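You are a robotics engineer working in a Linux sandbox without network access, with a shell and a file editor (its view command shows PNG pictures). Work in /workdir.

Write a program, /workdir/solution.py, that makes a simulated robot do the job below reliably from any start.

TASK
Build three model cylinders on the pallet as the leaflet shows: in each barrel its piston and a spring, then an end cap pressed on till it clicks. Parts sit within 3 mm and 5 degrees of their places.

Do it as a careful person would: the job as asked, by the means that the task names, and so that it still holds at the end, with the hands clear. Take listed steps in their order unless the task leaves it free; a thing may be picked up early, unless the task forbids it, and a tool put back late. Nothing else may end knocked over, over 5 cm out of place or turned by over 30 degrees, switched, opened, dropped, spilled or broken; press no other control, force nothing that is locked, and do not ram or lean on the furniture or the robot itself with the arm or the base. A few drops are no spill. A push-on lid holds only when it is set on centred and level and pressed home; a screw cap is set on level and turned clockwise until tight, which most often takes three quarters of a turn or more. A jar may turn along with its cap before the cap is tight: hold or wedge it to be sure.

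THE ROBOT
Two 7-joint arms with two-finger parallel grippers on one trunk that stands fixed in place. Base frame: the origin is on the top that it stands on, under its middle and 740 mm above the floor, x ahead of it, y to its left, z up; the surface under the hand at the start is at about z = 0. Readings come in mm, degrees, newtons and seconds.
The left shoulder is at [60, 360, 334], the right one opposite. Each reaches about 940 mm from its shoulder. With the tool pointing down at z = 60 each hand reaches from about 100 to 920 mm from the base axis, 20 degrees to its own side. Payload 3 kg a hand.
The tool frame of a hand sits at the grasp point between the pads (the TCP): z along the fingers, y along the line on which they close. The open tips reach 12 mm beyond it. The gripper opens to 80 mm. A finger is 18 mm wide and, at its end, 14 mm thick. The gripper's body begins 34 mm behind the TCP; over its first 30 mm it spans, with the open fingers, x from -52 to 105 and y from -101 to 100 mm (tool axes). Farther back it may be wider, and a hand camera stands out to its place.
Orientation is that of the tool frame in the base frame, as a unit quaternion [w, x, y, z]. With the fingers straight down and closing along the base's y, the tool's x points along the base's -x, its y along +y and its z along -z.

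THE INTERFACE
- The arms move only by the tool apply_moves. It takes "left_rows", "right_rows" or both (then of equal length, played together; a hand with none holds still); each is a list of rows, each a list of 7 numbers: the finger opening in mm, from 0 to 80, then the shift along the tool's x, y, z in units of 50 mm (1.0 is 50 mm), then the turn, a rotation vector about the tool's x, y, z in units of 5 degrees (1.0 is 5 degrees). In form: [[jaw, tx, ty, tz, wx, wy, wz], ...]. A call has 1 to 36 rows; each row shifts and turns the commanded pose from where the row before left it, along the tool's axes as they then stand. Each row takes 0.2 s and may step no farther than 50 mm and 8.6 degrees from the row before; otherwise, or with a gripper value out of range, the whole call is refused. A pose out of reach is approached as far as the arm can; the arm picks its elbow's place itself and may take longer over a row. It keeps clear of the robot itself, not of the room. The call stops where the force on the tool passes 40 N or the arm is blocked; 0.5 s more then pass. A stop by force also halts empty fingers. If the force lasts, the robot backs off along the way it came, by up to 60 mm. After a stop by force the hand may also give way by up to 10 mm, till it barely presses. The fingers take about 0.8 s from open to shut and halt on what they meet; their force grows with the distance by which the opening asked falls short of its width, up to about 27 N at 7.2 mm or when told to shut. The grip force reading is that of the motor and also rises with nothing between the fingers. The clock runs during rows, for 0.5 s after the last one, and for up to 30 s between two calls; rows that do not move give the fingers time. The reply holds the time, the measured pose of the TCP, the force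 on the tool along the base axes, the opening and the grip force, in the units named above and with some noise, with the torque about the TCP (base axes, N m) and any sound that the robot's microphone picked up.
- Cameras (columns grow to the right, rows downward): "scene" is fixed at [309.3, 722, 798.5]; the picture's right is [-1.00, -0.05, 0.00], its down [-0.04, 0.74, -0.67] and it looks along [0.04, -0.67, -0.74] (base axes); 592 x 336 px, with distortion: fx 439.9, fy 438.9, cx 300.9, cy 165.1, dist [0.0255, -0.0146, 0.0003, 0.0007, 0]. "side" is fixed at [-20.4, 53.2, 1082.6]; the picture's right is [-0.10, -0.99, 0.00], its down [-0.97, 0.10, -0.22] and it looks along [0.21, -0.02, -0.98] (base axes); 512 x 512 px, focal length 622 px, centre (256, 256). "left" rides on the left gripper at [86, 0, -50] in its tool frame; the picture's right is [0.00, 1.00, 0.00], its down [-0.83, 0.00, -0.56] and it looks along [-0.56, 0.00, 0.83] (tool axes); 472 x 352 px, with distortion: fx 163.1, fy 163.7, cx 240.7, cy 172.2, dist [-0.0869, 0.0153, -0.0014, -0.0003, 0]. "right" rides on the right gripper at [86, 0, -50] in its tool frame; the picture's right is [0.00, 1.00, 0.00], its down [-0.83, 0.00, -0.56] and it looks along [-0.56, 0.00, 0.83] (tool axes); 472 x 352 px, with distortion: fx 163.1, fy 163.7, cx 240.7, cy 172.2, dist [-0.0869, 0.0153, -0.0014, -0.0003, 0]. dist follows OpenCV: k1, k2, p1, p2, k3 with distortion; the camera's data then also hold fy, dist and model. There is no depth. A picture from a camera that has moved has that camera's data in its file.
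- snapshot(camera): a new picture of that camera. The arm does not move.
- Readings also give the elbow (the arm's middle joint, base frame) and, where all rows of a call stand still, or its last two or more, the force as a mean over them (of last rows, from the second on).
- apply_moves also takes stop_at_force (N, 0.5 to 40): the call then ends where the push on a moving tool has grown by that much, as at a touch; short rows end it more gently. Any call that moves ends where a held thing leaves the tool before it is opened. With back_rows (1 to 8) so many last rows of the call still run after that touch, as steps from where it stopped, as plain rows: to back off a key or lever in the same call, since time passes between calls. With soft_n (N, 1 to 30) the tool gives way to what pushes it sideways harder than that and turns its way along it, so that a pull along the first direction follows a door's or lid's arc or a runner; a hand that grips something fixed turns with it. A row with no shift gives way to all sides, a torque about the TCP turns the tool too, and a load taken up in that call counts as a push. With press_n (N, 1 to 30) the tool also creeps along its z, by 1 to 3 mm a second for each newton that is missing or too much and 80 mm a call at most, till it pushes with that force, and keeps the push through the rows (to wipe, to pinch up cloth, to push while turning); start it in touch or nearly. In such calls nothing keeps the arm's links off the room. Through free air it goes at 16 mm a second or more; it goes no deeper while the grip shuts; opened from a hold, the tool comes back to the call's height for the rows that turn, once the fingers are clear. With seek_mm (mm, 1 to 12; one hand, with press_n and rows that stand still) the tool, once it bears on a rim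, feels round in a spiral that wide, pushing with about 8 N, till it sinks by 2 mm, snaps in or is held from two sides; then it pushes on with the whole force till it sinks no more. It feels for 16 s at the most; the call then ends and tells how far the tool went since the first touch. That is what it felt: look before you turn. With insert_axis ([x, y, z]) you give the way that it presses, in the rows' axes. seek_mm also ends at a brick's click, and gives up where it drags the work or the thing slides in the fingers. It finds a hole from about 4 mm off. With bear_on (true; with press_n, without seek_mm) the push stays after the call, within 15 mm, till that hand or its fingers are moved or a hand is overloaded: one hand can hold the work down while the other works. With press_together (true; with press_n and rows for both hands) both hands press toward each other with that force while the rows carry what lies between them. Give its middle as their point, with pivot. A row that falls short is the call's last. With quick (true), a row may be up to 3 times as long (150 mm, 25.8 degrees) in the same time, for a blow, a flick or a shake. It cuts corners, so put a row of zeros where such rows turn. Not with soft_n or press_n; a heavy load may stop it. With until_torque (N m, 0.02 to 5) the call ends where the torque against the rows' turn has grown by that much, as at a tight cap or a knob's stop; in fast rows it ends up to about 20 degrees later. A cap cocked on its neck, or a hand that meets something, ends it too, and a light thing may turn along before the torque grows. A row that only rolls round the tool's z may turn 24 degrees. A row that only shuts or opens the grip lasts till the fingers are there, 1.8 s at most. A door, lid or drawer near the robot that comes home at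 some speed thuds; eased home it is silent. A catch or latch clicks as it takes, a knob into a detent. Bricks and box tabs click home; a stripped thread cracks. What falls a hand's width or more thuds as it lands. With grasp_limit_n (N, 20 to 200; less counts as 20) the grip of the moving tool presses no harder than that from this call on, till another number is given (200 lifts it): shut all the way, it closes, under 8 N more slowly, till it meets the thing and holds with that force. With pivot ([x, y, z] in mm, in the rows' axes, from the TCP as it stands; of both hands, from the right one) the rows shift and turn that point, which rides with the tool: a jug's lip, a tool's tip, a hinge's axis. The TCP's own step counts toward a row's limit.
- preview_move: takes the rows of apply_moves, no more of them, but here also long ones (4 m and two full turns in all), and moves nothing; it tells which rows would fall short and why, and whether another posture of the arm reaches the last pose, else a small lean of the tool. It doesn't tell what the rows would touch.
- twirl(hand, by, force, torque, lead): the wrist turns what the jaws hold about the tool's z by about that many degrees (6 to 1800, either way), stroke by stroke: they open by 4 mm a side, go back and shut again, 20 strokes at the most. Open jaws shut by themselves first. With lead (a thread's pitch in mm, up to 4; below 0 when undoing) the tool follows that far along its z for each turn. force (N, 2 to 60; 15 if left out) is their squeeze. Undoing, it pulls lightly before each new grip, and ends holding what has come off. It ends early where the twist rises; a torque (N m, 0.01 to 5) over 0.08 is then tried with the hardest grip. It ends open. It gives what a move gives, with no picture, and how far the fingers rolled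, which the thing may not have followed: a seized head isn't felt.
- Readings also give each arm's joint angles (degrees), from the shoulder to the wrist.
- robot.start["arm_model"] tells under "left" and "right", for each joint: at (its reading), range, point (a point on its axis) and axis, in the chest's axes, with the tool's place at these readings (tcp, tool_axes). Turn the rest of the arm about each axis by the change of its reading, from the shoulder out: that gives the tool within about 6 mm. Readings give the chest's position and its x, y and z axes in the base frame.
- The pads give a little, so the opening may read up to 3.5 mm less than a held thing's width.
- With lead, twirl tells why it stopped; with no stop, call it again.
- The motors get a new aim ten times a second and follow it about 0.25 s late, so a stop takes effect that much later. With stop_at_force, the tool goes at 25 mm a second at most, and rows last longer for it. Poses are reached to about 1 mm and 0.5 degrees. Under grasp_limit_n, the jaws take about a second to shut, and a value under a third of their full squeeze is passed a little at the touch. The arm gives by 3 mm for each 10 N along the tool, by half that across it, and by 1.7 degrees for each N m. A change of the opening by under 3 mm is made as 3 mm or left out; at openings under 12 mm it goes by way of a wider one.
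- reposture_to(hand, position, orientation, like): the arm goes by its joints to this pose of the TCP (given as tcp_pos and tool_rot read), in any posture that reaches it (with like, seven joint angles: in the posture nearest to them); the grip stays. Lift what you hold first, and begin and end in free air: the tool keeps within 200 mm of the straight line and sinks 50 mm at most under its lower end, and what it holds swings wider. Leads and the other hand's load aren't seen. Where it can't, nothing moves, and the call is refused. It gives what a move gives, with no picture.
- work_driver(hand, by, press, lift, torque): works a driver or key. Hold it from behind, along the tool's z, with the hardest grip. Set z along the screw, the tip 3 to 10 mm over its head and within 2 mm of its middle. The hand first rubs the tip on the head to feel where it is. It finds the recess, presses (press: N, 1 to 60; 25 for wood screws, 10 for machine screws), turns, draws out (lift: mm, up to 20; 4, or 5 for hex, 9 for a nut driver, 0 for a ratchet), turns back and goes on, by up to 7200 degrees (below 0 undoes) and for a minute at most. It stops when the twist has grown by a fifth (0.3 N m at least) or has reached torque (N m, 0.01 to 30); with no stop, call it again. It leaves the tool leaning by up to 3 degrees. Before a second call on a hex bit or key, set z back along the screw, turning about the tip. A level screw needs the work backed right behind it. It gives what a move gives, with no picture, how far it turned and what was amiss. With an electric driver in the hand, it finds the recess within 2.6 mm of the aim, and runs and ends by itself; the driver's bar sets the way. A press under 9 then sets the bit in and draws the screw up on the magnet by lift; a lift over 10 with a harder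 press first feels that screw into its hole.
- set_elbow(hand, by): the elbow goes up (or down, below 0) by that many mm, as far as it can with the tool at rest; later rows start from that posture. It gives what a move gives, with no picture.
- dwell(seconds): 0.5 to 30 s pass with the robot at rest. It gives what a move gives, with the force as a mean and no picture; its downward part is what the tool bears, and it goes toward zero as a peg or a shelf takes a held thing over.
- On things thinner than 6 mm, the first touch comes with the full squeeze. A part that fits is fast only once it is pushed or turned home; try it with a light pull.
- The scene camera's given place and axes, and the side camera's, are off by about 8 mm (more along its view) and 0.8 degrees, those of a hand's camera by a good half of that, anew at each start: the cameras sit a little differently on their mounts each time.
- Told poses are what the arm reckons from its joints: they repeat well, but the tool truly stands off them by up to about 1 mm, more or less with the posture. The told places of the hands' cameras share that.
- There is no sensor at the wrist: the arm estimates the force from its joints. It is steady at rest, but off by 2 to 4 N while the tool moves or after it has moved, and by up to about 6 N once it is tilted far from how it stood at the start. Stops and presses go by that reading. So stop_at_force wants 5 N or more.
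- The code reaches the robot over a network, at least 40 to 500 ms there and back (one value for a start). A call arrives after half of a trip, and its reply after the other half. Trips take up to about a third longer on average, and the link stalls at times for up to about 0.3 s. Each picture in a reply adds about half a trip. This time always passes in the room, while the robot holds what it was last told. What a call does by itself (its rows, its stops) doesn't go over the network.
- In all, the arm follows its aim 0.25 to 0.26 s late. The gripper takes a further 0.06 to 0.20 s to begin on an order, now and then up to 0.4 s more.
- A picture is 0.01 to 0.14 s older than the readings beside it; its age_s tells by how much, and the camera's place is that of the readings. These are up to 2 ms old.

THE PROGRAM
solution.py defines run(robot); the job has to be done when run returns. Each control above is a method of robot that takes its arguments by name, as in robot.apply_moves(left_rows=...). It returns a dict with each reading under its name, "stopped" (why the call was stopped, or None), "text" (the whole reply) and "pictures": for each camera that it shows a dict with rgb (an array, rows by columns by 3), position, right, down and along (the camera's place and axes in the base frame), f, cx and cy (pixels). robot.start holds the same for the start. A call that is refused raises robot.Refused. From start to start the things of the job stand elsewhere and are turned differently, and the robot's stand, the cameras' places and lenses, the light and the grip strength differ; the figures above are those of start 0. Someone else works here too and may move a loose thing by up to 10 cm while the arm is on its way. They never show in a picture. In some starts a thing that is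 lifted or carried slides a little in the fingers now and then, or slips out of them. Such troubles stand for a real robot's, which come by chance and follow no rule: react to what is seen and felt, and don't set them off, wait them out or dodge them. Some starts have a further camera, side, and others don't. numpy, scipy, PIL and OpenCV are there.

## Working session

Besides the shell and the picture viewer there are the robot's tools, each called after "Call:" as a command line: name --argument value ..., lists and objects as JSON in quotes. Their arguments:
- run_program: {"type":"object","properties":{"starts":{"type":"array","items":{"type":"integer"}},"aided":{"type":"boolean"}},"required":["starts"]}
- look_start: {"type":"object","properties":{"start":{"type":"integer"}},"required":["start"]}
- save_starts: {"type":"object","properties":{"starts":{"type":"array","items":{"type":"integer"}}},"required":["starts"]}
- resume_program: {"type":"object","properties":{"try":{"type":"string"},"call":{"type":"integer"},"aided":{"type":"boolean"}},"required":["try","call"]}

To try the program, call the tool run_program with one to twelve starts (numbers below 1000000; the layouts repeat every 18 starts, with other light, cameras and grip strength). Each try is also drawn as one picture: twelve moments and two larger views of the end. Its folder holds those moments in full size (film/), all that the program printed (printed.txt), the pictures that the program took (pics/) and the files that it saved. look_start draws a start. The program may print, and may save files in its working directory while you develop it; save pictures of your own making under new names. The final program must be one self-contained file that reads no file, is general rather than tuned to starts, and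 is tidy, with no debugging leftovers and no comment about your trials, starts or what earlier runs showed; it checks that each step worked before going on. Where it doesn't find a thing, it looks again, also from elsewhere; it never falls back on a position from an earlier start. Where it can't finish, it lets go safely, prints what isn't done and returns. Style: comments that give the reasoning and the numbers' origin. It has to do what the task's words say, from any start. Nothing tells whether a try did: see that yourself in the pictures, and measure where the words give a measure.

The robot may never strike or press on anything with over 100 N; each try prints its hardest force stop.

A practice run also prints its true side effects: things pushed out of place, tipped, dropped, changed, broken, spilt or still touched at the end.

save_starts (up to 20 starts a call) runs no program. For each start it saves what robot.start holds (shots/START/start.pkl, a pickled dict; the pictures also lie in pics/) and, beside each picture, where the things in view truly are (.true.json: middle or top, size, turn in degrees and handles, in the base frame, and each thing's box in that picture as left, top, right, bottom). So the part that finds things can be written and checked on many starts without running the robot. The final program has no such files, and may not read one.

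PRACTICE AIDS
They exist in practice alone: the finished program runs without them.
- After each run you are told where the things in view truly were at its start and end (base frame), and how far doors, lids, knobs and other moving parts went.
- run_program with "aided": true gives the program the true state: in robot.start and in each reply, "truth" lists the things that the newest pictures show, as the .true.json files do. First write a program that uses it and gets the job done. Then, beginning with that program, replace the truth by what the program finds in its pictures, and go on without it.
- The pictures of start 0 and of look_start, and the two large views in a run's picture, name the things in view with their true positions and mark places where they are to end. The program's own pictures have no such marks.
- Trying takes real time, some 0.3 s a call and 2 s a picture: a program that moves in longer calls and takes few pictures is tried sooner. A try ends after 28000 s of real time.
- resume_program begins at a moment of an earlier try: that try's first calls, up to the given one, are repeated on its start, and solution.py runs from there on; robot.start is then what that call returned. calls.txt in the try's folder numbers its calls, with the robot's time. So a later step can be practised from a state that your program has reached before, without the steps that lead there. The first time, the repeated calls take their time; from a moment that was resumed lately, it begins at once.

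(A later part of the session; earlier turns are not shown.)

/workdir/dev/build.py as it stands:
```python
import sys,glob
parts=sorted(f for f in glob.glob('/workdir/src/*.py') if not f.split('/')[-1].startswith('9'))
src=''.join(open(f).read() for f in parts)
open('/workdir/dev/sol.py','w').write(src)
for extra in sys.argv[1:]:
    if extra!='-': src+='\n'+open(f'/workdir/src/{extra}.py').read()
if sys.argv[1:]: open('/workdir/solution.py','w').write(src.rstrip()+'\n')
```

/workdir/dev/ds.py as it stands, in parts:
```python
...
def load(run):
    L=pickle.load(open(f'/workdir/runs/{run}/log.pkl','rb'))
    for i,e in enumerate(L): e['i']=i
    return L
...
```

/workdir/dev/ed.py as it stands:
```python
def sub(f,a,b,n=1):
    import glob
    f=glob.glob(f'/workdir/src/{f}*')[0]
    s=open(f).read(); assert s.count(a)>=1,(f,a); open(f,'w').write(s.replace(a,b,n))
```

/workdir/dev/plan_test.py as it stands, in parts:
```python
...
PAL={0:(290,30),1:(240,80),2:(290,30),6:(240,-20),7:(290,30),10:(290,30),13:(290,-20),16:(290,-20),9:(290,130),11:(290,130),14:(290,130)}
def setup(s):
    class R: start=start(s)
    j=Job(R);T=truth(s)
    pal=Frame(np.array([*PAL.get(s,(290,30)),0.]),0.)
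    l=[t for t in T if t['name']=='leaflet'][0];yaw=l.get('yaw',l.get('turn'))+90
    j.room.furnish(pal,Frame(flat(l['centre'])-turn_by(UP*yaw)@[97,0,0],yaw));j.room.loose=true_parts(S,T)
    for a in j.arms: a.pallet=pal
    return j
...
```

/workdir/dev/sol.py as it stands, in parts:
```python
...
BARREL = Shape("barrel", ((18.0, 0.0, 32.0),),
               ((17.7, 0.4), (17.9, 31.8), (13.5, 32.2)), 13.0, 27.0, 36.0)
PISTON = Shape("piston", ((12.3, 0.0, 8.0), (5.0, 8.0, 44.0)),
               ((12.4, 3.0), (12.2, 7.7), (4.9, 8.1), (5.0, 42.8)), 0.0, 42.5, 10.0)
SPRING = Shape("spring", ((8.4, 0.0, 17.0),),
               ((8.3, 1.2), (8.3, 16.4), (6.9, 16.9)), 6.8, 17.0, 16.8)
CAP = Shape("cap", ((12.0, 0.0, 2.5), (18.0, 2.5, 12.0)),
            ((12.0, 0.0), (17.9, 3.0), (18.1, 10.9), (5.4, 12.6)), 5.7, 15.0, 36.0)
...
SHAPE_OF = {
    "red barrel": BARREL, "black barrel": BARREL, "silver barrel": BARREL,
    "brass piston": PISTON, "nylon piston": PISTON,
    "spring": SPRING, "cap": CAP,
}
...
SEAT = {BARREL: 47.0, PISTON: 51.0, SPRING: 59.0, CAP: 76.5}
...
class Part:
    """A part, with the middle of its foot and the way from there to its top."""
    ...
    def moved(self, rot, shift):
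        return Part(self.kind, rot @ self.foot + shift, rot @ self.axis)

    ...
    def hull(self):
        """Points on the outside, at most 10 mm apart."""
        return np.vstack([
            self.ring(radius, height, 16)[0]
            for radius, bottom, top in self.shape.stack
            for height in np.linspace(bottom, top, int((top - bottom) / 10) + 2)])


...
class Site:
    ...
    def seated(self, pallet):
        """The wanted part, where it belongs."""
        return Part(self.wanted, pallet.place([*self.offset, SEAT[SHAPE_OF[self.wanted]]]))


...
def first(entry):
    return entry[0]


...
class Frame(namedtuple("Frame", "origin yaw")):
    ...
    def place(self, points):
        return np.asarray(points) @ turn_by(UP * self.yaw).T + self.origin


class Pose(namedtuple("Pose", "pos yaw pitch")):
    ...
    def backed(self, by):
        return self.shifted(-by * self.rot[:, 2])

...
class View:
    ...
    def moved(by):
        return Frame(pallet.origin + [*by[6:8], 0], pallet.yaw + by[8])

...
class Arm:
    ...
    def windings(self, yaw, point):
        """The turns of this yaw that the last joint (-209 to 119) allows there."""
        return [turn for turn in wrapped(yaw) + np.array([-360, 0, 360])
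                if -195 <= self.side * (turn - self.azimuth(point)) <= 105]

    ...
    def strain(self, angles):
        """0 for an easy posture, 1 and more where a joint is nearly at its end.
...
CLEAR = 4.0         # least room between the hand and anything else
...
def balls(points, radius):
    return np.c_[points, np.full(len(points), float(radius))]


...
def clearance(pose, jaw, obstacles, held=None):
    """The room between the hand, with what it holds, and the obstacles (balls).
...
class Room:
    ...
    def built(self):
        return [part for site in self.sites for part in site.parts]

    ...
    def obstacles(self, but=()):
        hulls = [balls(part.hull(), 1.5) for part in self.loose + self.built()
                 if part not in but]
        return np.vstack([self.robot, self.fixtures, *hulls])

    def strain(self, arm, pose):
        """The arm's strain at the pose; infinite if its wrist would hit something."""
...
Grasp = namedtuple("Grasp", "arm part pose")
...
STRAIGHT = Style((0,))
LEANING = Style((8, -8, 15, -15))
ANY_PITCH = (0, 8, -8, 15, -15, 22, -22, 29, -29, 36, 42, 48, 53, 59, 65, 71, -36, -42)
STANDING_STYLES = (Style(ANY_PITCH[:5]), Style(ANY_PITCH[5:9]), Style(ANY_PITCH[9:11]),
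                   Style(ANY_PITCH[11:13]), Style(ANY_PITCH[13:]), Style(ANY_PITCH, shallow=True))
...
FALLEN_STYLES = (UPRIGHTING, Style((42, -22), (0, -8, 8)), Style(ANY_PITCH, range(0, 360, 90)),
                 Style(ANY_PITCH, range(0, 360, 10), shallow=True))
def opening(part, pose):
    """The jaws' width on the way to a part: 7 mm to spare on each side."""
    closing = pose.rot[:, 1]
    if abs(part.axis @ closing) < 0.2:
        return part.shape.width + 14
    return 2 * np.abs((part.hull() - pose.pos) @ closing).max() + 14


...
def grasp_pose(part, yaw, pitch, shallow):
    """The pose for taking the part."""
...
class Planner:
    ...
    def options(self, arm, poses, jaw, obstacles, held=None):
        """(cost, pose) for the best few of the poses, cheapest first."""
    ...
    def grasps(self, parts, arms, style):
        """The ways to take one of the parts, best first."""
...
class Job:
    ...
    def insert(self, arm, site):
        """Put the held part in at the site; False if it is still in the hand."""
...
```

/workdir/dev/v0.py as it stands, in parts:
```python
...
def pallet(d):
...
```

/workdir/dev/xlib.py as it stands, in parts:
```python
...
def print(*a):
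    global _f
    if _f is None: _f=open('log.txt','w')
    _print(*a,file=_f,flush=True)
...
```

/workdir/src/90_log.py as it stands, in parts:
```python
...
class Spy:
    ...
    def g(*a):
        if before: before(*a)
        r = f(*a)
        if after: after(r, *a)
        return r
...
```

Call:
run_program --starts '[26,27,28,30,34,35,36]' --aided true

```text
start 26: the program ran to its end; ended at 631 s after 511 calls; force stops 0; side effects: none; picture: runs/021_start26/film.png
truly, at the start (base frame, mm): red cylinder barrel middle [346.0, 238.0, 16.0], turned 64.0 degrees; brass rod piston middle [231.0, 182.0, 22.0], turned -11.0 degrees; return spring middle [283.0, 290.0, 9.0], turned 75.0 degrees; black cylinder barrel middle [169.0, -110.0, 16.0], turned 80.0 degrees; nylon rod piston middle [400.0, -63.0, 22.0], turned 19.0 degrees; return spring middle [419.0, 319.0, 9.0], turned -178.0 degrees; silver cylinder barrel middle [284.0, -323.0, 16.0], turned -93.0 degrees; brass rod piston middle [299.0, -239.0, 22.0], turned -139.0 degrees; return spring middle [294.0, -152.0, 9.0], turned -34.0 degrees; cylinder end cap middle [223.0, 270.0, 6.0], turned -73.0 degrees; cylinder end cap middle [307.0, 428.0, 6.0], turned -150.0 degrees; cylinder end cap middle [358.0, -345.0, 6.0], turned -132.0 degrees; leaflet middle [593.0, -20.0, 133.0], turned -105.0 degrees
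truly, at the end (base frame, mm): red cylinder barrel middle [261.0, 81.0, 63.0], turned 60.0 degrees; brass rod piston middle [319.0, -23.0, 73.0], turned 49.0 degrees; return spring middle [261.0, 81.0, 68.0], turned 70.0 degrees; black cylinder barrel middle [261.0, -25.0, 63.0], turned 117.0 degrees; nylon rod piston middle [261.0, -25.0, 73.0], turned 34.0 degrees; return spring middle [260.0, -25.0, 68.0], turned 138.0 degrees; silver cylinder barrel middle [319.0, -23.0, 63.0], turned -88.0 degrees; brass rod piston middle [261.0, 81.0, 73.0], turned -132.0 degrees; return spring middle [319.0, -23.0, 68.0], turned -19.0 degrees; cylinder end cap middle [261.0, -25.0, 83.0], turned -52.0 degrees; cylinder end cap middle [319.0, -22.0, 84.0], turned 165.0 degrees; cylinder end cap middle [261.0, 81.0, 83.0], turned -125.0 degrees

start 27: the program ran to its end; ended at 649 s after 497 calls; force stops 0; side effects: none; picture: runs/021_start27/film.png
truly, at the start (base frame, mm): red cylinder barrel middle [418.0, 180.0, 16.0], turned 54.0 degrees; brass rod piston middle [361.0, 330.0, 22.0], turned 77.0 degrees; return spring middle [173.0, 202.0, 9.0], turned -4.0 degrees; black cylinder barrel middle [300.0, -44.0, 16.0], turned -144.0 degrees; nylon rod piston middle [492.0, -140.0, 22.0], turned -158.0 degrees; return spring middle [403.0, 436.0, 9.0], turned 173.0 degrees; silver cylinder barrel middle [236.0, -218.0, 16.0], turned 57.0 degrees; brass rod piston middle [329.0, -221.0, 22.0], turned -24.0 degrees; return spring middle [188.0, 49.0, 9.0], turned -23.0 degrees; cylinder end cap middle [291.0, 326.0, 6.0], turned 109.0 degrees; cylinder end cap middle [323.0, 453.0, 6.0], turned -163.0 degrees; cylinder end cap middle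 [301.0, -150.0, 6.0], turned -157.0 degrees; leaflet middle [585.0, 120.0, 133.0], turned -98.0 degrees
truly, at the end (base frame, mm): red cylinder barrel middle [262.0, 184.0, 63.0], turned 69.0 degrees; brass rod piston middle [262.0, 184.0, 73.0], turned 72.0 degrees; return spring middle [262.0, 183.0, 68.0], turned 41.0 degrees; black cylinder barrel middle [262.0, 77.0, 63.0], turned -159.0 degrees; nylon rod piston middle [262.0, 77.0, 73.0], turned 177.0 degrees; return spring middle [262.0, 77.0, 68.0], turned 113.0 degrees; silver cylinder barrel middle [320.0, 77.0, 63.0], turned 77.0 degrees; brass rod piston middle [320.0, 77.0, 73.0], turned -4.0 degrees; return spring middle [319.0, 76.0, 68.0], turned -152.0 degrees; cylinder end cap middle [262.0, 184.0, 84.0], turned 104.0 degrees; cylinder end cap middle [320.0, 77.0, 84.0], turned 157.0 degrees; cylinder end cap middle [262.0, 77.0, 83.0], turned -136.0 degrees
truly, parts that move: brown spares box inner wall turns from 90 (shut) to 0 (open) degrees: -0 at the start, -0 to -0 on the way, -0 at the end

start 28: the program ran to its end; ended at 852 s after 561 calls; force stops 0; side effects: none; picture: runs/021_start28/film.png
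truly, at the start (base frame, mm): red cylinder barrel middle [119.0, 86.0, 16.0], turned 55.0 degrees; brass rod piston middle [412.0, 29.0, 22.0], turned -132.0 degrees; return spring middle [412.0, 167.0, 9.0], turned 49.0 degrees; black cylinder barrel middle [406.0, -364.0, 16.0], turned 123.0 degrees; nylon rod piston middle [391.0, -186.0, 22.0], turned -150.0 degrees; return spring middle [265.0, 351.0, 9.0], turned 59.0 degrees; silver cylinder barrel middle [242.0, -234.0, 16.0], turned 17.0 degrees; brass rod piston middle [272.0, -150.0, 22.0], turned -130.0 degrees; return spring middle [189.0, -340.0, 9.0], turned -68.0 degrees; cylinder end cap middle [266.0, 251.0, 6.0], turned -25.0 degrees; cylinder end cap middle [378.0, 337.0, 6.0], turned -63.0 degrees; cylinder end cap middle [307.0, -407.0, 6.0], turned 113.0 degrees; leaflet middle [580.0, 5.0, 133.0], turned -86.0 degrees
truly, at the end (base frame, mm): red cylinder barrel middle [262.0, 84.0, 63.0], turned -130.0 degrees; brass rod piston middle [261.0, 84.0, 73.0], turned -154.0 degrees; return spring middle [262.0, 84.0, 68.0], turned 24.0 degrees; black cylinder barrel middle [261.0, -24.0, 63.0], turned 169.0 degrees; nylon rod piston middle [262.0, -24.0, 73.0], turned -125.0 degrees; return spring middle [262.0, -23.0, 68.0], turned 41.0 degrees; silver cylinder barrel middle [320.0, -24.0, 63.0], turned 22.0 degrees; brass rod piston middle [320.0, -24.0, 73.0], turned -125.0 degrees; return spring middle [320.0, -24.0, 68.0], turned 66.0 degrees; cylinder end cap middle [262.0, 84.0, 83.0], turned -30.0 degrees; cylinder end cap middle [261.0, -24.0, 83.0], turned -82.0 degrees; cylinder end cap middle [320.0, -23.0, 84.0], turned 152.0 degrees

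start 30: the program ran to its end; ended at 708 s after 587 calls; force stops 0; side effects: none; picture: runs/021_start30/film.png
truly, at the start (base frame, mm): red cylinder barrel middle [174.0, 140.0, 16.0], turned 30.0 degrees; brass rod piston middle [155.0, 25.0, 22.0], turned -100.0 degrees; return spring middle [333.0, 143.0, 9.0], turned 56.0 degrees; black cylinder barrel middle [396.0, -102.0, 16.0], turned -24.0 degrees; nylon rod piston middle [383.0, -373.0, 22.0], turned -172.0 degrees; return spring middle [245.0, 217.0, 9.0], turned 98.0 degrees; silver cylinder barrel middle [396.0, -225.0, 16.0], turned 22.0 degrees; brass rod piston middle [461.0, -248.0, 22.0], turned 70.0 degrees; return spring middle [334.0, -224.0, 9.0], turned -38.0 degrees; cylinder end cap middle [162.0, 222.0, 6.0], turned 120.0 degrees; cylinder end cap middle [318.0, 401.0, 6.0], turned 111.0 degrees; cylinder end cap middle [116.0, -84.0, 6.0], turned 160.0 degrees; leaflet middle [580.0, 39.0, 133.0], turned -96.0 degrees; build pallet middle [290.0, -20.0, 30.0], turned -90.0 degrees
truly, at the end (base frame, mm): red cylinder barrel middle [262.0, 34.0, 63.0], turned 101.0 degrees; brass rod piston middle [320.0, -73.0, 73.0], turned 130.0 degrees; return spring middle [320.0, -73.0, 68.0], turned 80.0 degrees; black cylinder barrel middle [261.0, -72.0, 63.0], turned 21.0 degrees; nylon rod piston middle [261.0, -72.0, 73.0], turned -125.0 degrees; return spring middle [263.0, 34.0, 68.0], turned 93.0 degrees; silver cylinder barrel middle [320.0, -73.0, 63.0], turned 32.0 degrees; brass rod piston middle [262.0, 34.0, 73.0], turned 95.0 degrees; return spring middle [261.0, -73.0, 68.0], turned -31.0 degrees; cylinder end cap middle [262.0, 34.0, 83.0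], turned 75.0 degrees; cylinder end cap middle [261.0, -72.0, 83.0], turned 45.0 degrees; cylinder end cap middle [320.0, -73.0, 83.0], turned -15.0 degrees

start 34: the program ran to its end; ended at 725 s after 579 calls; force stops 0; side effects: none; picture: runs/021_start34/film.png
truly, at the start (base frame, mm): red cylinder barrel middle [348.0, 151.0, 16.0], turned 147.0 degrees; brass rod piston middle [181.0, 36.0, 22.0], turned -141.0 degrees; return spring middle [419.0, 210.0, 9.0], turned -53.0 degrees; black cylinder barrel middle [398.0, -153.0, 16.0], turned -47.0 degrees; nylon rod piston middle [415.0, -82.0, 22.0], turned 13.0 degrees; return spring middle [359.0, 211.0, 9.0], turned -36.0 degrees; silver cylinder barrel middle [275.0, -331.0, 16.0], turned -52.0 degrees; brass rod piston middle [200.0, -139.0, 22.0], turned -98.0 degrees; return spring middle [384.0, -381.0, 9.0], turned -44.0 degrees; cylinder end cap middle [151.0, 215.0, 6.0], turned 11.0 degrees; cylinder end cap middle [300.0, 329.0, 6.0], turned -70.0 degrees; cylinder end cap middle [329.0, -231.0, 6.0], turned 96.0 degrees; leaflet middle [553.0, -150.0, 133.0], turned -91.0 degrees; build pallet middle [290.0, -20.0, 30.0], turned -90.0 degrees
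truly, at the end (base frame, mm): red cylinder barrel middle [260.0, 33.0, 63.0], turned 151.0 degrees; brass rod piston middle [319.0, -72.0, 73.0], turned -155.0 degrees; return spring middle [260.0, 33.0, 68.0], turned -77.0 degrees; black cylinder barrel middle [262.0, -73.0, 63.0], turned 7.0 degrees; nylon rod piston middle [263.0, -73.0, 73.0], turned -23.0 degrees; return spring middle [263.0, -72.0, 68.0], turned -66.0 degrees; silver cylinder barrel middle [319.0, -72.0, 63.0], turned -17.0 degrees; brass rod piston middle [260.0, 33.0, 73.0], turned -153.0 degrees; return spring middle [319.0, -71.0, 68.0], turned -27.0 degrees; cylinder end cap middle [262.0, -73.0, 83.0], turned -48.0 degrees; cylinder end cap middle [319.0, -72.0, 83.0], turned -91.0 degrees; cylinder end cap middle [260.0, 33.0, 83.0], turned 101.0 degrees

start 35: the program ran to its end; ended at 939 s after 640 calls; force stops 0; side effects: none; picture: runs/021_start35/film.png
truly, at the start (base frame, mm): red cylinder barrel middle [389.0, 213.0, 16.0], turned -82.0 degrees; brass rod piston middle [442.0, 225.0, 22.0], turned 9.0 degrees; return spring middle [453.0, 291.0, 9.0], turned -174.0 degrees; black cylinder barrel middle [298.0, -91.0, 16.0], turned -174.0 degrees; nylon rod piston middle [405.0, -181.0, 22.0], turned 110.0 degrees; return spring middle [337.0, 382.0, 9.0], turned 57.0 degrees; silver cylinder barrel middle [359.0, -27.0, 16.0], turned 32.0 degrees; brass rod piston middle [306.0, -151.0, 22.0], turned 54.0 degrees; return spring middle [206.0, 90.0, 9.0], turned 36.0 degrees; cylinder end cap middle [468.0, 451.0, 6.0], turned 42.0 degrees; cylinder end cap middle [283.0, 553.0, 6.0], turned -177.0 degrees; cylinder end cap middle [397.0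, -117.0, 6.0], turned 44.0 degrees; leaflet middle [589.0, 161.0, 133.0], turned -89.0 degrees; build pallet middle [290.0, 130.0, 30.0], turned -90.0 degrees
truly, at the end (base frame, mm): red cylinder barrel middle [261.0, 184.0, 63.0], turned -57.0 degrees; brass rod piston middle [261.0, 184.0, 73.0], turned 34.0 degrees; return spring middle [263.0, 77.0, 68.0], turned 156.0 degrees; black cylinder barrel middle [262.0, 76.0, 63.0], turned -170.0 degrees; nylon rod piston middle [262.0, 76.0, 73.0], turned 135.0 degrees; return spring middle [262.0, 184.0, 68.0], turned 53.0 degrees; silver cylinder barrel middle [320.0, 78.0, 63.0], turned 7.0 degrees; brass rod piston middle [320.0, 78.0, 73.0], turned 74.0 degrees; return spring middle [206.0, 90.0, 9.0], turned 36.0 degrees; cylinder end cap middle [262.0, 76.0, 83.0], turned 18.0 degrees; cylinder end cap middle [283.0, 553.0, 6.0], turned -177.0 degrees; cylinder end cap middle [261.0, 184.0, 84.0], turned -61.0 degrees
truly, parts that move: brown spares box inner wall turns from 90 (shut) to 0 (open) degrees: -0 at the start, -0 to -0 on the way, -0 at the end; brown spares box wall top turns from 90 (shut) to 0 (open) degrees: -0 at the start, -0 to -0 on the way, -0 at the end
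Giving up on the spring for the silver barrel: it is not to be found, or lies where no hand fits.
Not done: the cylinder with the silver barrel, from its spring on.

start 36: the program ran to its end; ended at 603 s after 503 calls; force stops 0; side effects: none; picture: runs/021_start36/film.png
truly, at the start (base frame, mm): red cylinder barrel middle [352.0, 194.0, 16.0], turned -28.0 degrees; brass rod piston middle [152.0, 79.0, 22.0], turned -88.0 degrees; return spring middle [456.0, -8.0, 9.0], turned -105.0 degrees; black cylinder barrel middle [287.0, -225.0, 16.0], turned 101.0 degrees; nylon rod piston middle [233.0, -152.0, 22.0], turned 80.0 degrees; return spring middle [272.0, 263.0, 9.0], turned 6.0 degrees; silver cylinder barrel middle [130.0, -97.0, 16.0], turned 4.0 degrees; brass rod piston middle [147.0, -180.0, 22.0], turned 136.0 degrees; return spring middle [415.0, -90.0, 9.0], turned -43.0 degrees; cylinder end cap middle [423.0, 274.0, 6.0], turned -162.0 degrees; cylinder end cap middle [352.0, 331.0, 6.0], turned 85.0 degrees; cylinder end cap middle [411.0, -269.0, 6.0], turned -165.0 degrees; leaflet middle [593.0, 108.0, 133.0], turned -93.0 degrees; build pallet middle [290.0, 30.0, 30.0], turned -90.0 degrees
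truly, at the end (base frame, mm): red cylinder barrel middle [261.0, 83.0, 63.0], turned -24.0 degrees; brass rod piston middle [320.0, -23.0, 73.0], turned 80.0 degrees; return spring middle [319.0, -23.0, 68.0], turned -68.0 degrees; black cylinder barrel middle [261.0, -24.0, 63.0], turned 108.0 degrees; nylon rod piston middle [261.0, -24.0, 73.0], turned 85.0 degrees; return spring middle [261.0, -23.0, 68.0], turned 2.0 degrees; silver cylinder barrel middle [320.0, -23.0, 63.0], turned 159.0 degrees; brass rod piston middle [261.0, 84.0, 73.0], turned 150.0 degrees; return spring middle [261.0, 84.0, 68.0], turned -10.0 degrees; cylinder end cap middle [261.0, -24.0, 83.0], turned 177.0 degrees; cylinder end cap middle [320.0, -23.0, 83.0], turned 65.0 degrees; cylinder end cap middle [261.0, 83.0, 83.0], turned -130.0 degrees
```

```bash
cd /workdir; dev/E '021_*' 'EVENT|examine|put_down|real' 150 | grep -v "EVENT slid"; dev/E 021_start35 'pick spring|found|search'; dev/L 021_start35 395 470 140 | grep preview | sort | uniq -c | sort -rn | head
```

```text
== 021_start26
[180] EVENT missed black barrel [260.5 -24.3 51.2]
[278] EVENT hindered ['attempt:2022', 'advance:2014', 'fetch:1793', 'pick:1821', 'overhead:1414', 'travel:1399', 'follow:1083']
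[511] real 1009.59 cpu 72.85
== 021_start27
[497] real 963.1 cpu 47.36
== 021_start28
[402] put_down spring -29.04
[423] examine spring [373.3 -327.6 8.5] [0. 0. 1.] views 86 5 -> [374.4 -329.2 8.5] [0. 0. 1.] 0.9 err [0.4 -0.2 -0.5] tilt 0
[561] real 1207.12 cpu 46.99
== 021_start30
[132] EVENT unseen red barrel [173. 139.8 16.1] err [-27. 44.8 0.1] tilt 0
[206] examine red barrel [200.6 94.4 16.2] [0. 0. 1.] views 54 7 -> [200.5 94.2 16.1] [0. 0. 1.] 1.66 err [0.5 -0.8 0.1] tilt 0
[534] EVENT reposture
[556] EVENT missed cap [319.5 -73.7 90.3]
[561] EVENT missed cap [320.4 -75.2 92.3]
[587] real 1054.94 cpu 49.99
== 021_start34
[363] EVENT unseen spring [385.1 -381.5 8.4] err [42.1 -79.5 -0.6] tilt 0
[433] examine spring [341.7 -301.5 8.4] [0. 0. 1.] views 103 5 -> [341.4 -301.2 8.4] [0. 0. 1.] 0.89 err [-1.6 0.8 -0.6] tilt 0
[579] real 1107.19 cpu 81.06
== 021_start35
[350] EVENT recover
[407] EVENT recover
[481] EVENT stopped in row 12 (right hand): the held thing left the tool; the commanded pose is now th []
[481] EVENT lost cap
[481] EVENT recover
[557] examine cap [391.3 83.3 6.1] [0. 0. 1.] views 137 7 -> [392. 82.4 5.9] [0. 0. 1.] 1.69 err [-0. -0.6 -0.1] tilt 0
[640] real 1245.23 cpu 81.99
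== 021_start36
[503] real 916.36 cpu 33.26
== 021_start35
[73] search from view 20
[125] found 12 view 36 worst [(2.5, 'brass piston')] missing {} strays []
[289] pick spring [337. 383.8 8.6] right 50 0
[318] pick spring [453.6 289.8 8.5] left 0 0
[326] pick spring [452.3 290.1 8.5] left 0 0
[354] search from view 86
[407] found 4 view 102 worst [(1.6, 'cap')] missing {} strays []
[410] search from view 102
[462] found 4 view 118 worst [(1.3, 'cap')] missing {} strays []
[484] search from view 121
[557] found 4 view 144 worst [(1.4, 'cap')] missing {} strays []
```

```bash
cd /workdir/dev; grep -h "STEP camera" ../runs/020*/log.txt | awk -F'[][]' '{print $6}' | awk 'NR%2==0' | tr '\n' ';'; echo; grep -h "STEP camera" ../runs/01[27]*/log.txt | head -0; cat > t_tight.py <<'EOF'
from plan_test import *
import plan_test
PAL.update({8:(290,30),12:(290,-20),15:(290,-20),17:(290,130)})
j=setup(17);P=j.planner
for layer in range(2):
    for site in j.room.sites: site.parts.append(site.seated(j.room.pallet))
p=[p for p in j.room.loose if p.kind=='spring' and p.foot[0]<250][0]
j.room.loose=[q for q in j.room.loose if q.kind=='cap']+[p]
def best(obs):
    out=[]
    for pitch in ANY_PITCH:
      for sh in (False,True):
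        R=[(min(clearance(pose.backed(b),opening(p,pose),obs) for b in(0,25,70)),pose) for pose in [grasp_pose(p,y,pitch,sh) for y in range(0,360,5)]]
        c,pose=max(R,key=first)
        if c>0: out.append((pitch,sh,round(c,1),pose.yaw,[round(min([j.room.strain(a,pose._replace(yaw=w)) for w in a.windings(pose.yaw,pose.pos)],default=9),1) for a in j.arms]))
    return out
print(best(j.room.obstacles(but=[p])))
print(best(j.room.obstacles(but=[p]+j.room.built())))
EOF
python3 t_tight.py | sed 's/np.float64//g'
```

```text
290.9  29.3   0. ;289.3  29.8   0. ;291.1 129.3   0. ;289.8  29.7   0. ;290.3 130.2   0. ;289.9 -21.2   0. ;289.7 -20.5   0. ;290.3 129.6   0. ;289.5 -19.9   0. ;288.9 -19.6   0. ;290.3 129.    0. ;290.1  29.7   0. ;
[(-15, False, (0.1), 350, [(5.2), (2.2)]), (-15, True, (0.5), 350, [(4.9), (2.1)]), (-22, False, (7.5), 350, [(6.0), (3.3)]), (-22, True, (9.6), 350, [(5.8), (3.2)]), (29, True, (3.4), 170, [(2.0), 0.0]), (-29, False, (4.8), 350, [(6.5), (4.0)]), (-29, True, (7.2), 350, [(6.4), (3.9)]), (48, True, (0.7), 150, [(4.0), 0.0]), (53, False, (0.1), 150, [(3.7), 0.0]), (53, True, (2.1), 150, [(3.7), 0.0]), (59, True, (3.4), 150, [(3.3), 0.0])]
[(0, True, (1.7), 0, [(0.9), 0.0]), (8, False, (3.4), 180, [(0.7), 0.0]), (8, True, (7.9), 180, [(0.6), 0.0]), (-8, False, (3.4), 0, [(0.7), 0.0]), (-8, True, (7.9), 0, [(0.6), 0.0]), (15, False, (9.9), 180, [(0.8), 0.0]), (15, True, (13.8), 180, [(0.6), 0.0]), (-15, False, (9.9), 0, [(5.2), (1.7)]), (-15, True, (13.8), 0, [(5.0), (1.6)]), (22, False, (7.6), 170, [(2.1), 0.0]), (22, True, (12.2), 170, [(2.0), 0.0]), (-22, False, (7.6), 350, [(6.0), (3.3)]), (-22, True, (12.2), 350, [(5.8), (3.2)]), (29, False, (4.8), 170, [(2.1), 0.0]), (29, True, (7.2), 170, [(2.0), 0.0]), (-29, False, (4.8), 350, [(6.5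), (4.0)]), (-29, True, (7.2), 350, [(6.4), (3.9)]), (42, True, (0.4), 150, [(4.2), 0.0]), (48, True, (1.1), 150, [(4.0), 0.0]), (53, False, (0.1), 150, [(3.7), 0.0]), (53, True, (2.1), 150, [(3.7), 0.0]), (59, True, (3.4), 150, [(3.3), 0.0])]
```

```bash
cd /workdir/dev; python3 - <<'EOF'
import pickle
F=pickle.load(open('fix.pkl','rb'))
print({r:F[r]['left'][1][0].round().tolist()[:2] for r in F})
EOF
cat > t_lay.py <<'EOF'
from plan_test import *
PAL.update({8:(290,30),12:(290,-20),15:(290,-20),17:(290,130)})
F=pickle.load(open('fix.pkl','rb'))
for k in(3,4,5): PAL[k]=tuple(np.round(F[f'012_start{k}']['left'][1][0][:2],-1))
for s in map(int,sys.argv[1:]):
    j=setup(s);out=[];P=j.planner
    allp=list(j.room.loose);order={BARREL:0,PISTON:1,SPRING:2,CAP:3}
    for layer in range(4):
        for site in j.room.sites: site.parts.append(site.seated(j.room.pallet))
        # worst case: this part is the last of its layer
        for p in [p for p in allp if order[p.shape]==layer]:
            j.room.loose=[q for q in allp if order[q.shape]>layer or (layer<2 and order[q.shape]==layer)]
            keep=[site.parts.pop() for site in j.room.sites if site.kinds[layer]==p.kind][:9]
            for k,st in enumerate((STRAIGHT,*STANDING_STYLES)):
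                gs=P.grasps([p],j.arms,st)
                if gs: break
            obs=j.room.obstacles(but=[p])
            c=max([min(clearance(g.pose.backed(b),opening(p,g.pose),obs) for b in(0,25,70)) for g in gs],default=0)
            if k>0 or c<7: out.append(f"{p.kind[:6]}{p.foot[:2].round().astype(int).tolist()} tier{k} c{c:.0f} "+(f"{gs[0].arm.name[0]}{gs[0].pose.pitch}" if gs else 'NONE'))
            for site in j.room.sites:
                if site.kinds[layer]==p.kind: site.parts.append(keep.pop(0))
    print(s,'; '.join(out),flush=True)
EOF
(python3 t_lay.py 0 1 2 3 4 5 6 7 8 > /tmp/f1 2>&1 &); python3 t_lay.py 9 10 11 12 13 14 15 16 17; sleep 3; cat /tmp/f1
```

```text
{'012_start1': [240.0, 80.0], '012_start2': [290.0, 30.0], '012_start3': [290.0, 30.0], '012_start4': [290.0, 30.0], '012_start5': [290.0, 29.0], '012_start6': [240.0, -20.0], '012_start7': [290.0, 29.0], '012_start8': [290.0, 30.0], '012_start9': [291.0, 130.0], '012_start10': [290.0, 30.0], '012_start11': [290.0, 130.0], '012_start13': [290.0, -20.0]}
9 nylon [492, -140] tier1 c15 r-15; spring[188, 49] tier1 c5 l15; cap[323, 453] tier1 c15 l15
10 spring[189, -340] tier1 c9 l-15; cap[307, -406] tier1 c15 l-8
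11 cap[355, 396] tier1 c15 l15; cap[309, 519] tier1 c15 l15
12 brass [155, 25] tier1 c11 l-15; cap[318, 401] tier1 c15 r-8; cap[116, -83] tier1 c15 l-15
13 silver[352, -450] tier1 c15 r15; brass [119, -36] tier3 c6 l42; spring[189, -100] tier0 c5 l0; cap[197, -374] tier1 c15 l-15
14 black [95, -223] tier0 c5 l0; cap[383, 220] tier0 c6 l0
15 brass [148, 5] tier1 c5 r-15; spring[219, 425] tier1 c15 r15; cap[280, -452] tier1 c15 l-15
16 nylon [415, -82] tier1 c13 r8
17 spring[206, 90] tier6 c0 NONE; cap[283, 553] tier1 c15 l15
0 spring[456, -8] tier0 c6 l0
1 spring[276, 505] tier1 c15 l15; spring[172, -269] tier0 c5 l0; cap[295, 438] tier1 c15 l15; cap[104, -48] tier4 c6 l53
2 nylon [143, -246] tier0 c5 l0; cap[174, 377] tier2 c10 r-29
3 nylon [94, 50] tier4 c13 r53
4 cap[404, 111] tier0 c7 l0; cap[249, 478] tier2 c15 l29; cap[412, -34] tier2 c8 r22
5 brass [77, 58] tier4 c12 r53
6 
7 silver[186, -45] tier0 c7 l0
8 cap[307, 428] tier1 c15 l15
```

```bash
cd /workdir; cat > /tmp/e3.py <<'EOF'
import sys,re; sys.path.insert(0,'/workdir/dev')
from ed import sub
sub('40','''ROOMY = 15.0        # more room than this is no better
''','''TIGHT = 1.5         # or this, where nothing else will do: the balls have 1 mm to spare
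ROOMY = 15.0        # more room than this is no better
''')
sub('45','''    def options(self, arm, poses, jaw, obstacles, held=None):''','''    def options(self, arm, poses, jaw, obstacles, held=None, least=CLEAR):''')
sub('45','if room >= CLEAR and failures < 3:','if room >= least and failures < 3:')
sub('45','''    def grasps(self, parts, arms, style):
        """The ways to take one of the parts, best first."""
''','''    def grasps(self, parts, arms, style, least=CLEAR, to_come=()):
        """The ways to take one of the parts, best first."""
''')
sub('45','''                found += [(cost + effort, Grasp(arm, part, pose)) for cost, pose in self.options(
                    arm, poses, jaw, self.room.obstacles(but=[part]))]
''','''                obstacles = np.vstack([self.room.obstacles(but=[part]), *to_come])
                found += [(cost + effort, Grasp(arm, part, pose))
                          for cost, pose in self.options(arm, poses, jaw, obstacles, least=least)]
''')
sub('45','''    def grasp_groups(self, site):
        """Groups of grasps for what the site wants; the later ones need more steps."""
        parts = [part for part in self.room.loose if part.kind == site.wanted]
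        standing = [part for part in parts if part.standing]
        fallen = [part for part in parts if not part.standing]
        builders = self.builders(site)
        for style in FALLEN_STYLES:
            yield self.grasps(fallen, self.arms, style)
        for style in (STRAIGHT, LEANING):
            yield self.grasps(standing, builders, style)
        for style in STANDING_STYLES:
            yield self.grasps(standing, self.arms, style)
''','''    def hemmed_in(self):
        """The parts that no hand would get at with ease, once the cylinders stand."""
        room = self.room
        # 2 mm more than the usual balls, since a part may be seen a little elsewhere then.
        cylinders = [balls(site.seated(room.pallet, kind).hull(), 3.5)
                     for site in room.sites for kind in site.kinds]
        return [part for part in room.loose
                if np.linalg.norm(part.foot - room.pallet.origin) < 230
                and not any(self.grasps([part], self.arms, style, to_come=cylinders)
                            for style in STANDING_STYLES[:-1])]

    def grasp_groups(self, site):
        """Groups of grasps for what the site wants; the later ones need more steps.

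        Before anything is built, the parts that would be hemmed in are moved.
        """
        hemmed_in = [] if self.room.built() else self.hemmed_in()
        for style in STANDING_STYLES:
            yield self.grasps(hemmed_in, self.arms, style)
        parts = [part for part in self.room.loose if part.kind == site.wanted]
        standing = [part for part in parts if part.standing]
        fallen = [part for part in parts if not part.standing]
        builders = self.builders(site)
        for least in (CLEAR, TIGHT):
            for style in FALLEN_STYLES:
                yield self.grasps(fallen, self.arms, style, least)
            for style in (STRAIGHT, LEANING):
                yield self.grasps(standing, builders, style, least)
            for style in STANDING_STYLES:
                yield self.grasps(standing, self.arms, style, least)
''')
sub('00','''    def seated(self, pallet):
        """The wanted part, where it belongs."""
        return Part(self.wanted, pallet.place([*self.offset, SEAT[SHAPE_OF[self.wanted]]]))
''','''    def seated(self, pallet, kind=None):
        """A part, by default the wanted one, where it belongs."""
        kind = kind or self.wanted
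        return Part(kind, pallet.place([*self.offset, SEAT[SHAPE_OF[kind]]]))
''')
EOF
python3 /tmp/e3.py; python3 dev/build.py 90_log; cd dev; sed -i 's/^PAL=.*/PAL={1:(240,80),6:(240,-20),**{k:(290,-20) for k in(12,13,15,16)},**{k:(290,130) for k in(9,11,14,17)}}/' plan_test.py; cat > t_hem.py <<'EOF'
from plan_test import *
for s in range(18):
    j=setup(s);t=time.time();print(s,[(p.kind,p.foot[:2].round().tolist()) for p in j.planner.hemmed_in()],round(time.time()-t,1),end='; ')
EOF
python3 t_hem.py; echo; cd ..; dev/L 021_start26 270 290 170;  dev/L 021_start26 168 186 150; dev/L 021_start30 525 566 130
```

```text
0 [] 9.7; 1 [('cap', [104.0, -48.0])] 12.7; 2 [] 7.5; 3 [] 12.2; 4 [] 13.2; 5 [] 14.9; 6 [] 10.0; 7 [] 9.6; 8 [] 11.8; 9 [] 10.8; 10 [] 9.0; 11 [] 11.7; 12 [] 9.8; 13 [] 10.5; 14 [] 10.0; 15 [] 10.5; 16 [] 9.4; 17 [('spring', [206.0, 90.0])] 11.4; 
[270]  l 3 [321.4 -86.1 113.6] F [-0.7 -2.2 0.1] w 20.1 q [31 18 27 133 -16 31 26] t 340.6  
[271] STEP seated nylon piston 0.93 err [-0.9 -0.2  0. ] tilt 0
[273]  l 20 [437.5 360.9 370.2] F [0.4 -2.0 0.8] w 20.1 q [-1 -32 0 144 0 67 0] t 346.0  
[274]  l 8 [290.5 409.1 720.5] F [0.2 -2.3 2.0] w 20.1 q [-6 -56 -1 113 -3 93 3] t 348.4  
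[275]  r 8 [439.5 -361.2 368.7] F [1.5 0.2 -0.8] w 45.6 q [6 -31 -5 143 -3 67 2] t 350.6  
[276] STEP pick brass piston [230.9 181.6  22. ]  right 60 0
[278]  r 25 [276.4 259.2 79.6] F [-0.2 -0.5 -0.8] w 23.4 q [53 40 18 102 -18 40 22] t 356.5  
[278] EVENT hindered ['attempt:2022' 'advance:2014' 'fetch:1793' 'pick:1821' 'overhead:1414' 'travel:1399' 'follow:1083']
[279]  r 4 [276.4 257.4 149.6] F [-0.3 0.5 -1.9] w 23.4 q [51 32 21 103 -15 46 20] t 357.9  
[281]  r 24 [437.2 -360.2 371.4] F [0.4 -0.4 -0.4] w 23.4 q [6 -32 -5 144 -3 67 2] t 363.6  
[282] STEP pick brass piston [230.9 181.6  22. ]  right -30 0
[284]  r 22 [308.4 141.2 76.9] F [0.7 -0.2 -1.2] w 23.4 q [40 28 21 124 -20 30 108] t 369.3  
[285]   sight brass piston [230.9 182.2   0. ] moved [0.  0.6 0. ] err [-0.1  0.2  0. ] tilt 0
[287]  r 5 [230.4 182.2 64.6] F [1.0 0.8 -0.6] w 23.4 q [58 29 12 122 -13 29 111] t 371.3  
[288]   sight brass piston [230.9 182.2   0. ] moved [0. 0. 0.] err [-0.1  0.2  0. ] tilt 0
[289]  r 8 [231.5 181.4 42.0] F [-0.5 0.4 -0.7] w 23.4 q [67 32 4 122 -5 26 106] t 373.7  
[290]   sight brass piston [230.9 182.1   0.1] moved [ 0.  -0.   0.1] err [-0.1  0.1  0.1] tilt 0
[168]  l 3 [167.5 -109.5 96.7] F [-1.9 -1.3 -0.7] w 34.8 q [45 17 29 140 -19 26 11] t 233.1  
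[171]  l 13 [322.5 -83.5 150.5] F [0.1 -1.1 -1.5] w 34.8 q [34 12 24 134 -9 34 20] t 236.6  
[172]   held black barrel [-0.  -0.3  0. ] [-0.  0. -1.] err [-0.  -0.1  0.3] tilt 0
[174]  l 4 [258.3 -23.6 90.5] F [-1.3 -0.9 1.1] w 34.8 q [36 11 23 150 -13 20 27] t 238.4  
[175]   held black barrel [-0.   0.4 -0. ] [-0. -0. -1.] err [ 0.1 -0.9 -0.7] tilt 0
[176]  l 3 [260.0 -23.8 86.5] F [0.2 -1.2 0.7] w 34.8 q [37 11 22 149 -14 19 28] t 239.9  
[177]  l 4 [259.6 -23.2 86.5] F [-2.3 -0.1 0.2] w 34.8 q [37 11 22 149 -14 19 28] t 241.3  
[178]  l 4 [259.2 -23.2 86.4] F [-1.8 -2.6 2.4] w 34.8 q [37 11 22 149 -14 19 28] t 242.8  
[179]  l 4 [258.7 -23.5 86.7] F [-0.1 -0.3 -1.0] w 34.8 q [37 11 22 150 -14 19 28] t 244.2  
[180]  l 7 [259.7 -24.0 78.4] F [-1.2 -0.8 2.9] w 34.8 q [38 13 21 149 -15 18 29] t 246.2 STOP 7: touch
[180] EVENT missed black barrel [260.5 -24.3  51.2]
[181]  l 2 [258.9 -23.7 90.9] F [-1.8 -0.5 -2.4] w 34.8 q [36 11 23 150 -13 20 27] t 247.2  
[182]   held black barrel [-0.  -0.4  0. ] [-0. -0. -1.] err [ 0.4 -0.3 -0.3] tilt 0
[183]  l 3 [261.0 -23.7 86.6] F [-0.5 -0.9 0.9] w 34.8 q [37 11 22 149 -14 19 28] t 248.7  
[184]  l 3 [260.3 -24.8 86.7] F [1.1 -0.9 0.2] w 34.8 q [37 12 22 149 -14 19 28] t 250.0  
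[185]  l 3 [261.2 -24.2 86.6] F [-1.3 -0.5 -0.9] w 34.8 q [37 12 22 149 -14 19 28] t 251.2  
[186]  l 3 [259.8 -24.7 85.9] F [-1.2 -2.1 -0.4] w 34.8 q [37 12 22 149 -14 19 28] t 252.6  
[525]  r 4 [261.3 -71.1 97.1] F [-1.6 -0.8 1.7] w 46.4 q [98 0 -44 164 -2 15 27] t 618.1  
[526]  r 3 [261.5 -72.4 97.0] F [-1.3 -1.3 1.4] w 46.4 q [98 0 -43 164 -2 15 27] t 619.4  
[527]  r 1 [261.5 -72.5 96.9] F [-1.4 -1.2 1.3] w 34.3 q [98 0 -43 164 -2 15 27] t 620.9  
[528]  r 6 [261.8 -71.6 95.0] F [-1.5 -1.9 4.9] w 34.3 q [98 0 -43 164 0 15 26] t 622.9 STOP 6: touch
[529]  r 1 [261.8 -71.5 95.0] F [-1.7 -1.3 4.2] w 34.3 q [98 0 -43 164 -1 15 26] t 623.7  
[530]  r 1 [261.7 -71.4 94.8] F [-1.4 -0.8 -0.4] w 46.2 q [98 0 -43 164 -1 15 26] t 625.1  
[531]  r 4 [261.7 -72.4 154.4] F [-0.4 -0.2 -0.5] w 46.2 q [89 -16 -39 164 -21 29 40] t 626.5  
[531] STEP clicked
[533]  r 16 [440.2 -360.1 368.5] F [-2.3 0.1 1.8] w 46.2 q [54 -46 -45 141 -31 77 27] t 631.6  
[534]    repos r 0 [439.8 -359.5 370.0] F [-0.9 0.2 3.3] w 46.2 q [0 -31 0 143 0 67 0] t 634.0  
[534] EVENT reposture
[535]  r 9 [289.9 -409.5 720.1] F [0.0 -1.6 1.5] w 46.2 q [-6 -56 -1 113 -3 93 3] t 636.5  
[536]  l 9 [439.5 361.8 369.5] F [1.6 0.1 1.2] w 27.3 q [45 -40 -38 142 -24 73 22] t 639.0  
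[537] STEP pick cap [116.5 -84.    6.1]  left -230 -8
[539]  l 36 [125.8 -94.7 114.9] F [1.0 -0.4 -0.8] w 50.2 q [96 11 -14 140 11 36 -158] t 649.1  
[540]  l 1 [122.5 -91.1 83.4] F [0.5 -0.4 0.6] w 50.2 q [94 15 -12 140 14 31 -160] t 649.9  
[541]   sight cap [115.3 -84.4   0.1] moved [-1.2 -0.4 -0. ] err [-0.7 -0.4  0.1] tilt 0
[543]  l 3 [117.4 -85.9 33.0] F [0.4 -0.7 -1.6] w 50.2 q [94 23 -10 140 20 24 -164] t 651.5  
[544]   sight cap [115.1 -84.4   0.2] moved [-0.2  0.   0. ] err [-0.9 -0.4  0.2] tilt 0
[545]  l 6 [115.5 -85.1 16.3] F [1.4 -0.1 -0.3] w 50.2 q [93 26 -8 139 21 22 -165] t 653.5  
[546]   sight cap [115.  -84.5   0.2] moved [-0.1 -0.1  0. ] err [-1.  -0.5  0.2] tilt 0
[547]  l 1 [115.4 -85.0 16.3] F [1.4 -0.2 -0.3] w 35.4 q [93 26 -8 139 21 22 -165] t 655.2  
[548]  l 3 [121.6 -91.4 86.1] F [1.2 -0.3 -0.7] w 35.4 q [94 15 -12 140 13 31 -159] t 656.4  
[551]  l 29 [380.5 -134.9 148.2] F [1.2 -0.8 -2.0] w 35.4 q [99 29 -43 117 29 44 -7] t 663.2  
[552]   held cap [-0.   0.2 -0. ] [-0.1  0.  -1. ] err [-0.9 -0.2  0.1] tilt 8
[552]   sight silver barrel [319.4 -73.5  47. ] moved [ 0.2 -1.2  0. ] err [-0.6 -1.5  0. ] tilt 0
[554]  l 4 [318.8 -73.0 120.5] F [-0.6 -0.4 0.0] w 35.4 q [109 19 -46 140 30 21 -6] t 665.1  
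[555]   held cap [-0. -0.  0.] [-0.1 -0.  -1. ] err [-0.6 -0.2 -0.6] tilt 0
[556]  l 14 [318.9 -73.5 106.4] F [-0.6 -0.2 1.4] w 35.4 q [107 21 -43 139 34 20 -9] t 668.0 STOP 11: touch
[556] EVENT missed cap [319.5 -73.7  90.3]
[557]  l 2 [318.1 -73.3 121.3] F [1.9 -0.8 -0.4] w 35.4 q [110 19 -46 140 30 22 -6] t 669.1  
[558]   held cap [-0.  -0.1  0. ] [-0.1 -0.  -1. ] err [-0.3 -0.5  0.2] tilt 1
[559]  l 3 [320.1 -73.9 117.3] F [0.9 -1.3 0.3] w 35.4 q [109 20 -45 139 31 21 -7] t 670.5  
[560]  l 3 [319.9 -74.4 116.8] F [1.8 -1.2 -0.5] w 35.4 q [109 20 -45 139 31 21 -7] t 671.8  
[561]  l 12 [319.8 -75.0 108.4] F [0.4 -1.4 1.6] w 35.4 q [107 21 -43 139 33 21 -8] t 673.8 STOP 7: touch
[561] EVENT missed cap [320.4 -75.2  92.3]
[562]  l 2 [319.7 -74.1 120.6] F [0.9 -0.7 -0.4] w 35.4 q [109 19 -46 139 30 22 -6] t 674.8  
[563]   held cap [-0.   0.1  0. ] [-0.1 -0.  -1. ] err [-0.7 -0.3 -0.5] tilt 1
[564]  l 3 [317.8 -72.6 116.8] F [2.8 0.1 -0.7] w 35.4 q [109 19 -45 140 31 21 -6] t 676.2  
[565]  l 4 [317.7 -72.1 117.6] F [1.4 -0.6 -0.4] w 35.4 q [109 19 -45 140 30 21 -6] t 677.6  
[566]  l 13 [318.2 -72.8 93.9] F [1.4 -1.7 1.0] w 35.4 q [104 22 -39 139 35 19 -10] t 681.2 STOP 13: touch
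[566]   lowered cap [318.8 -73.   77.8]
```

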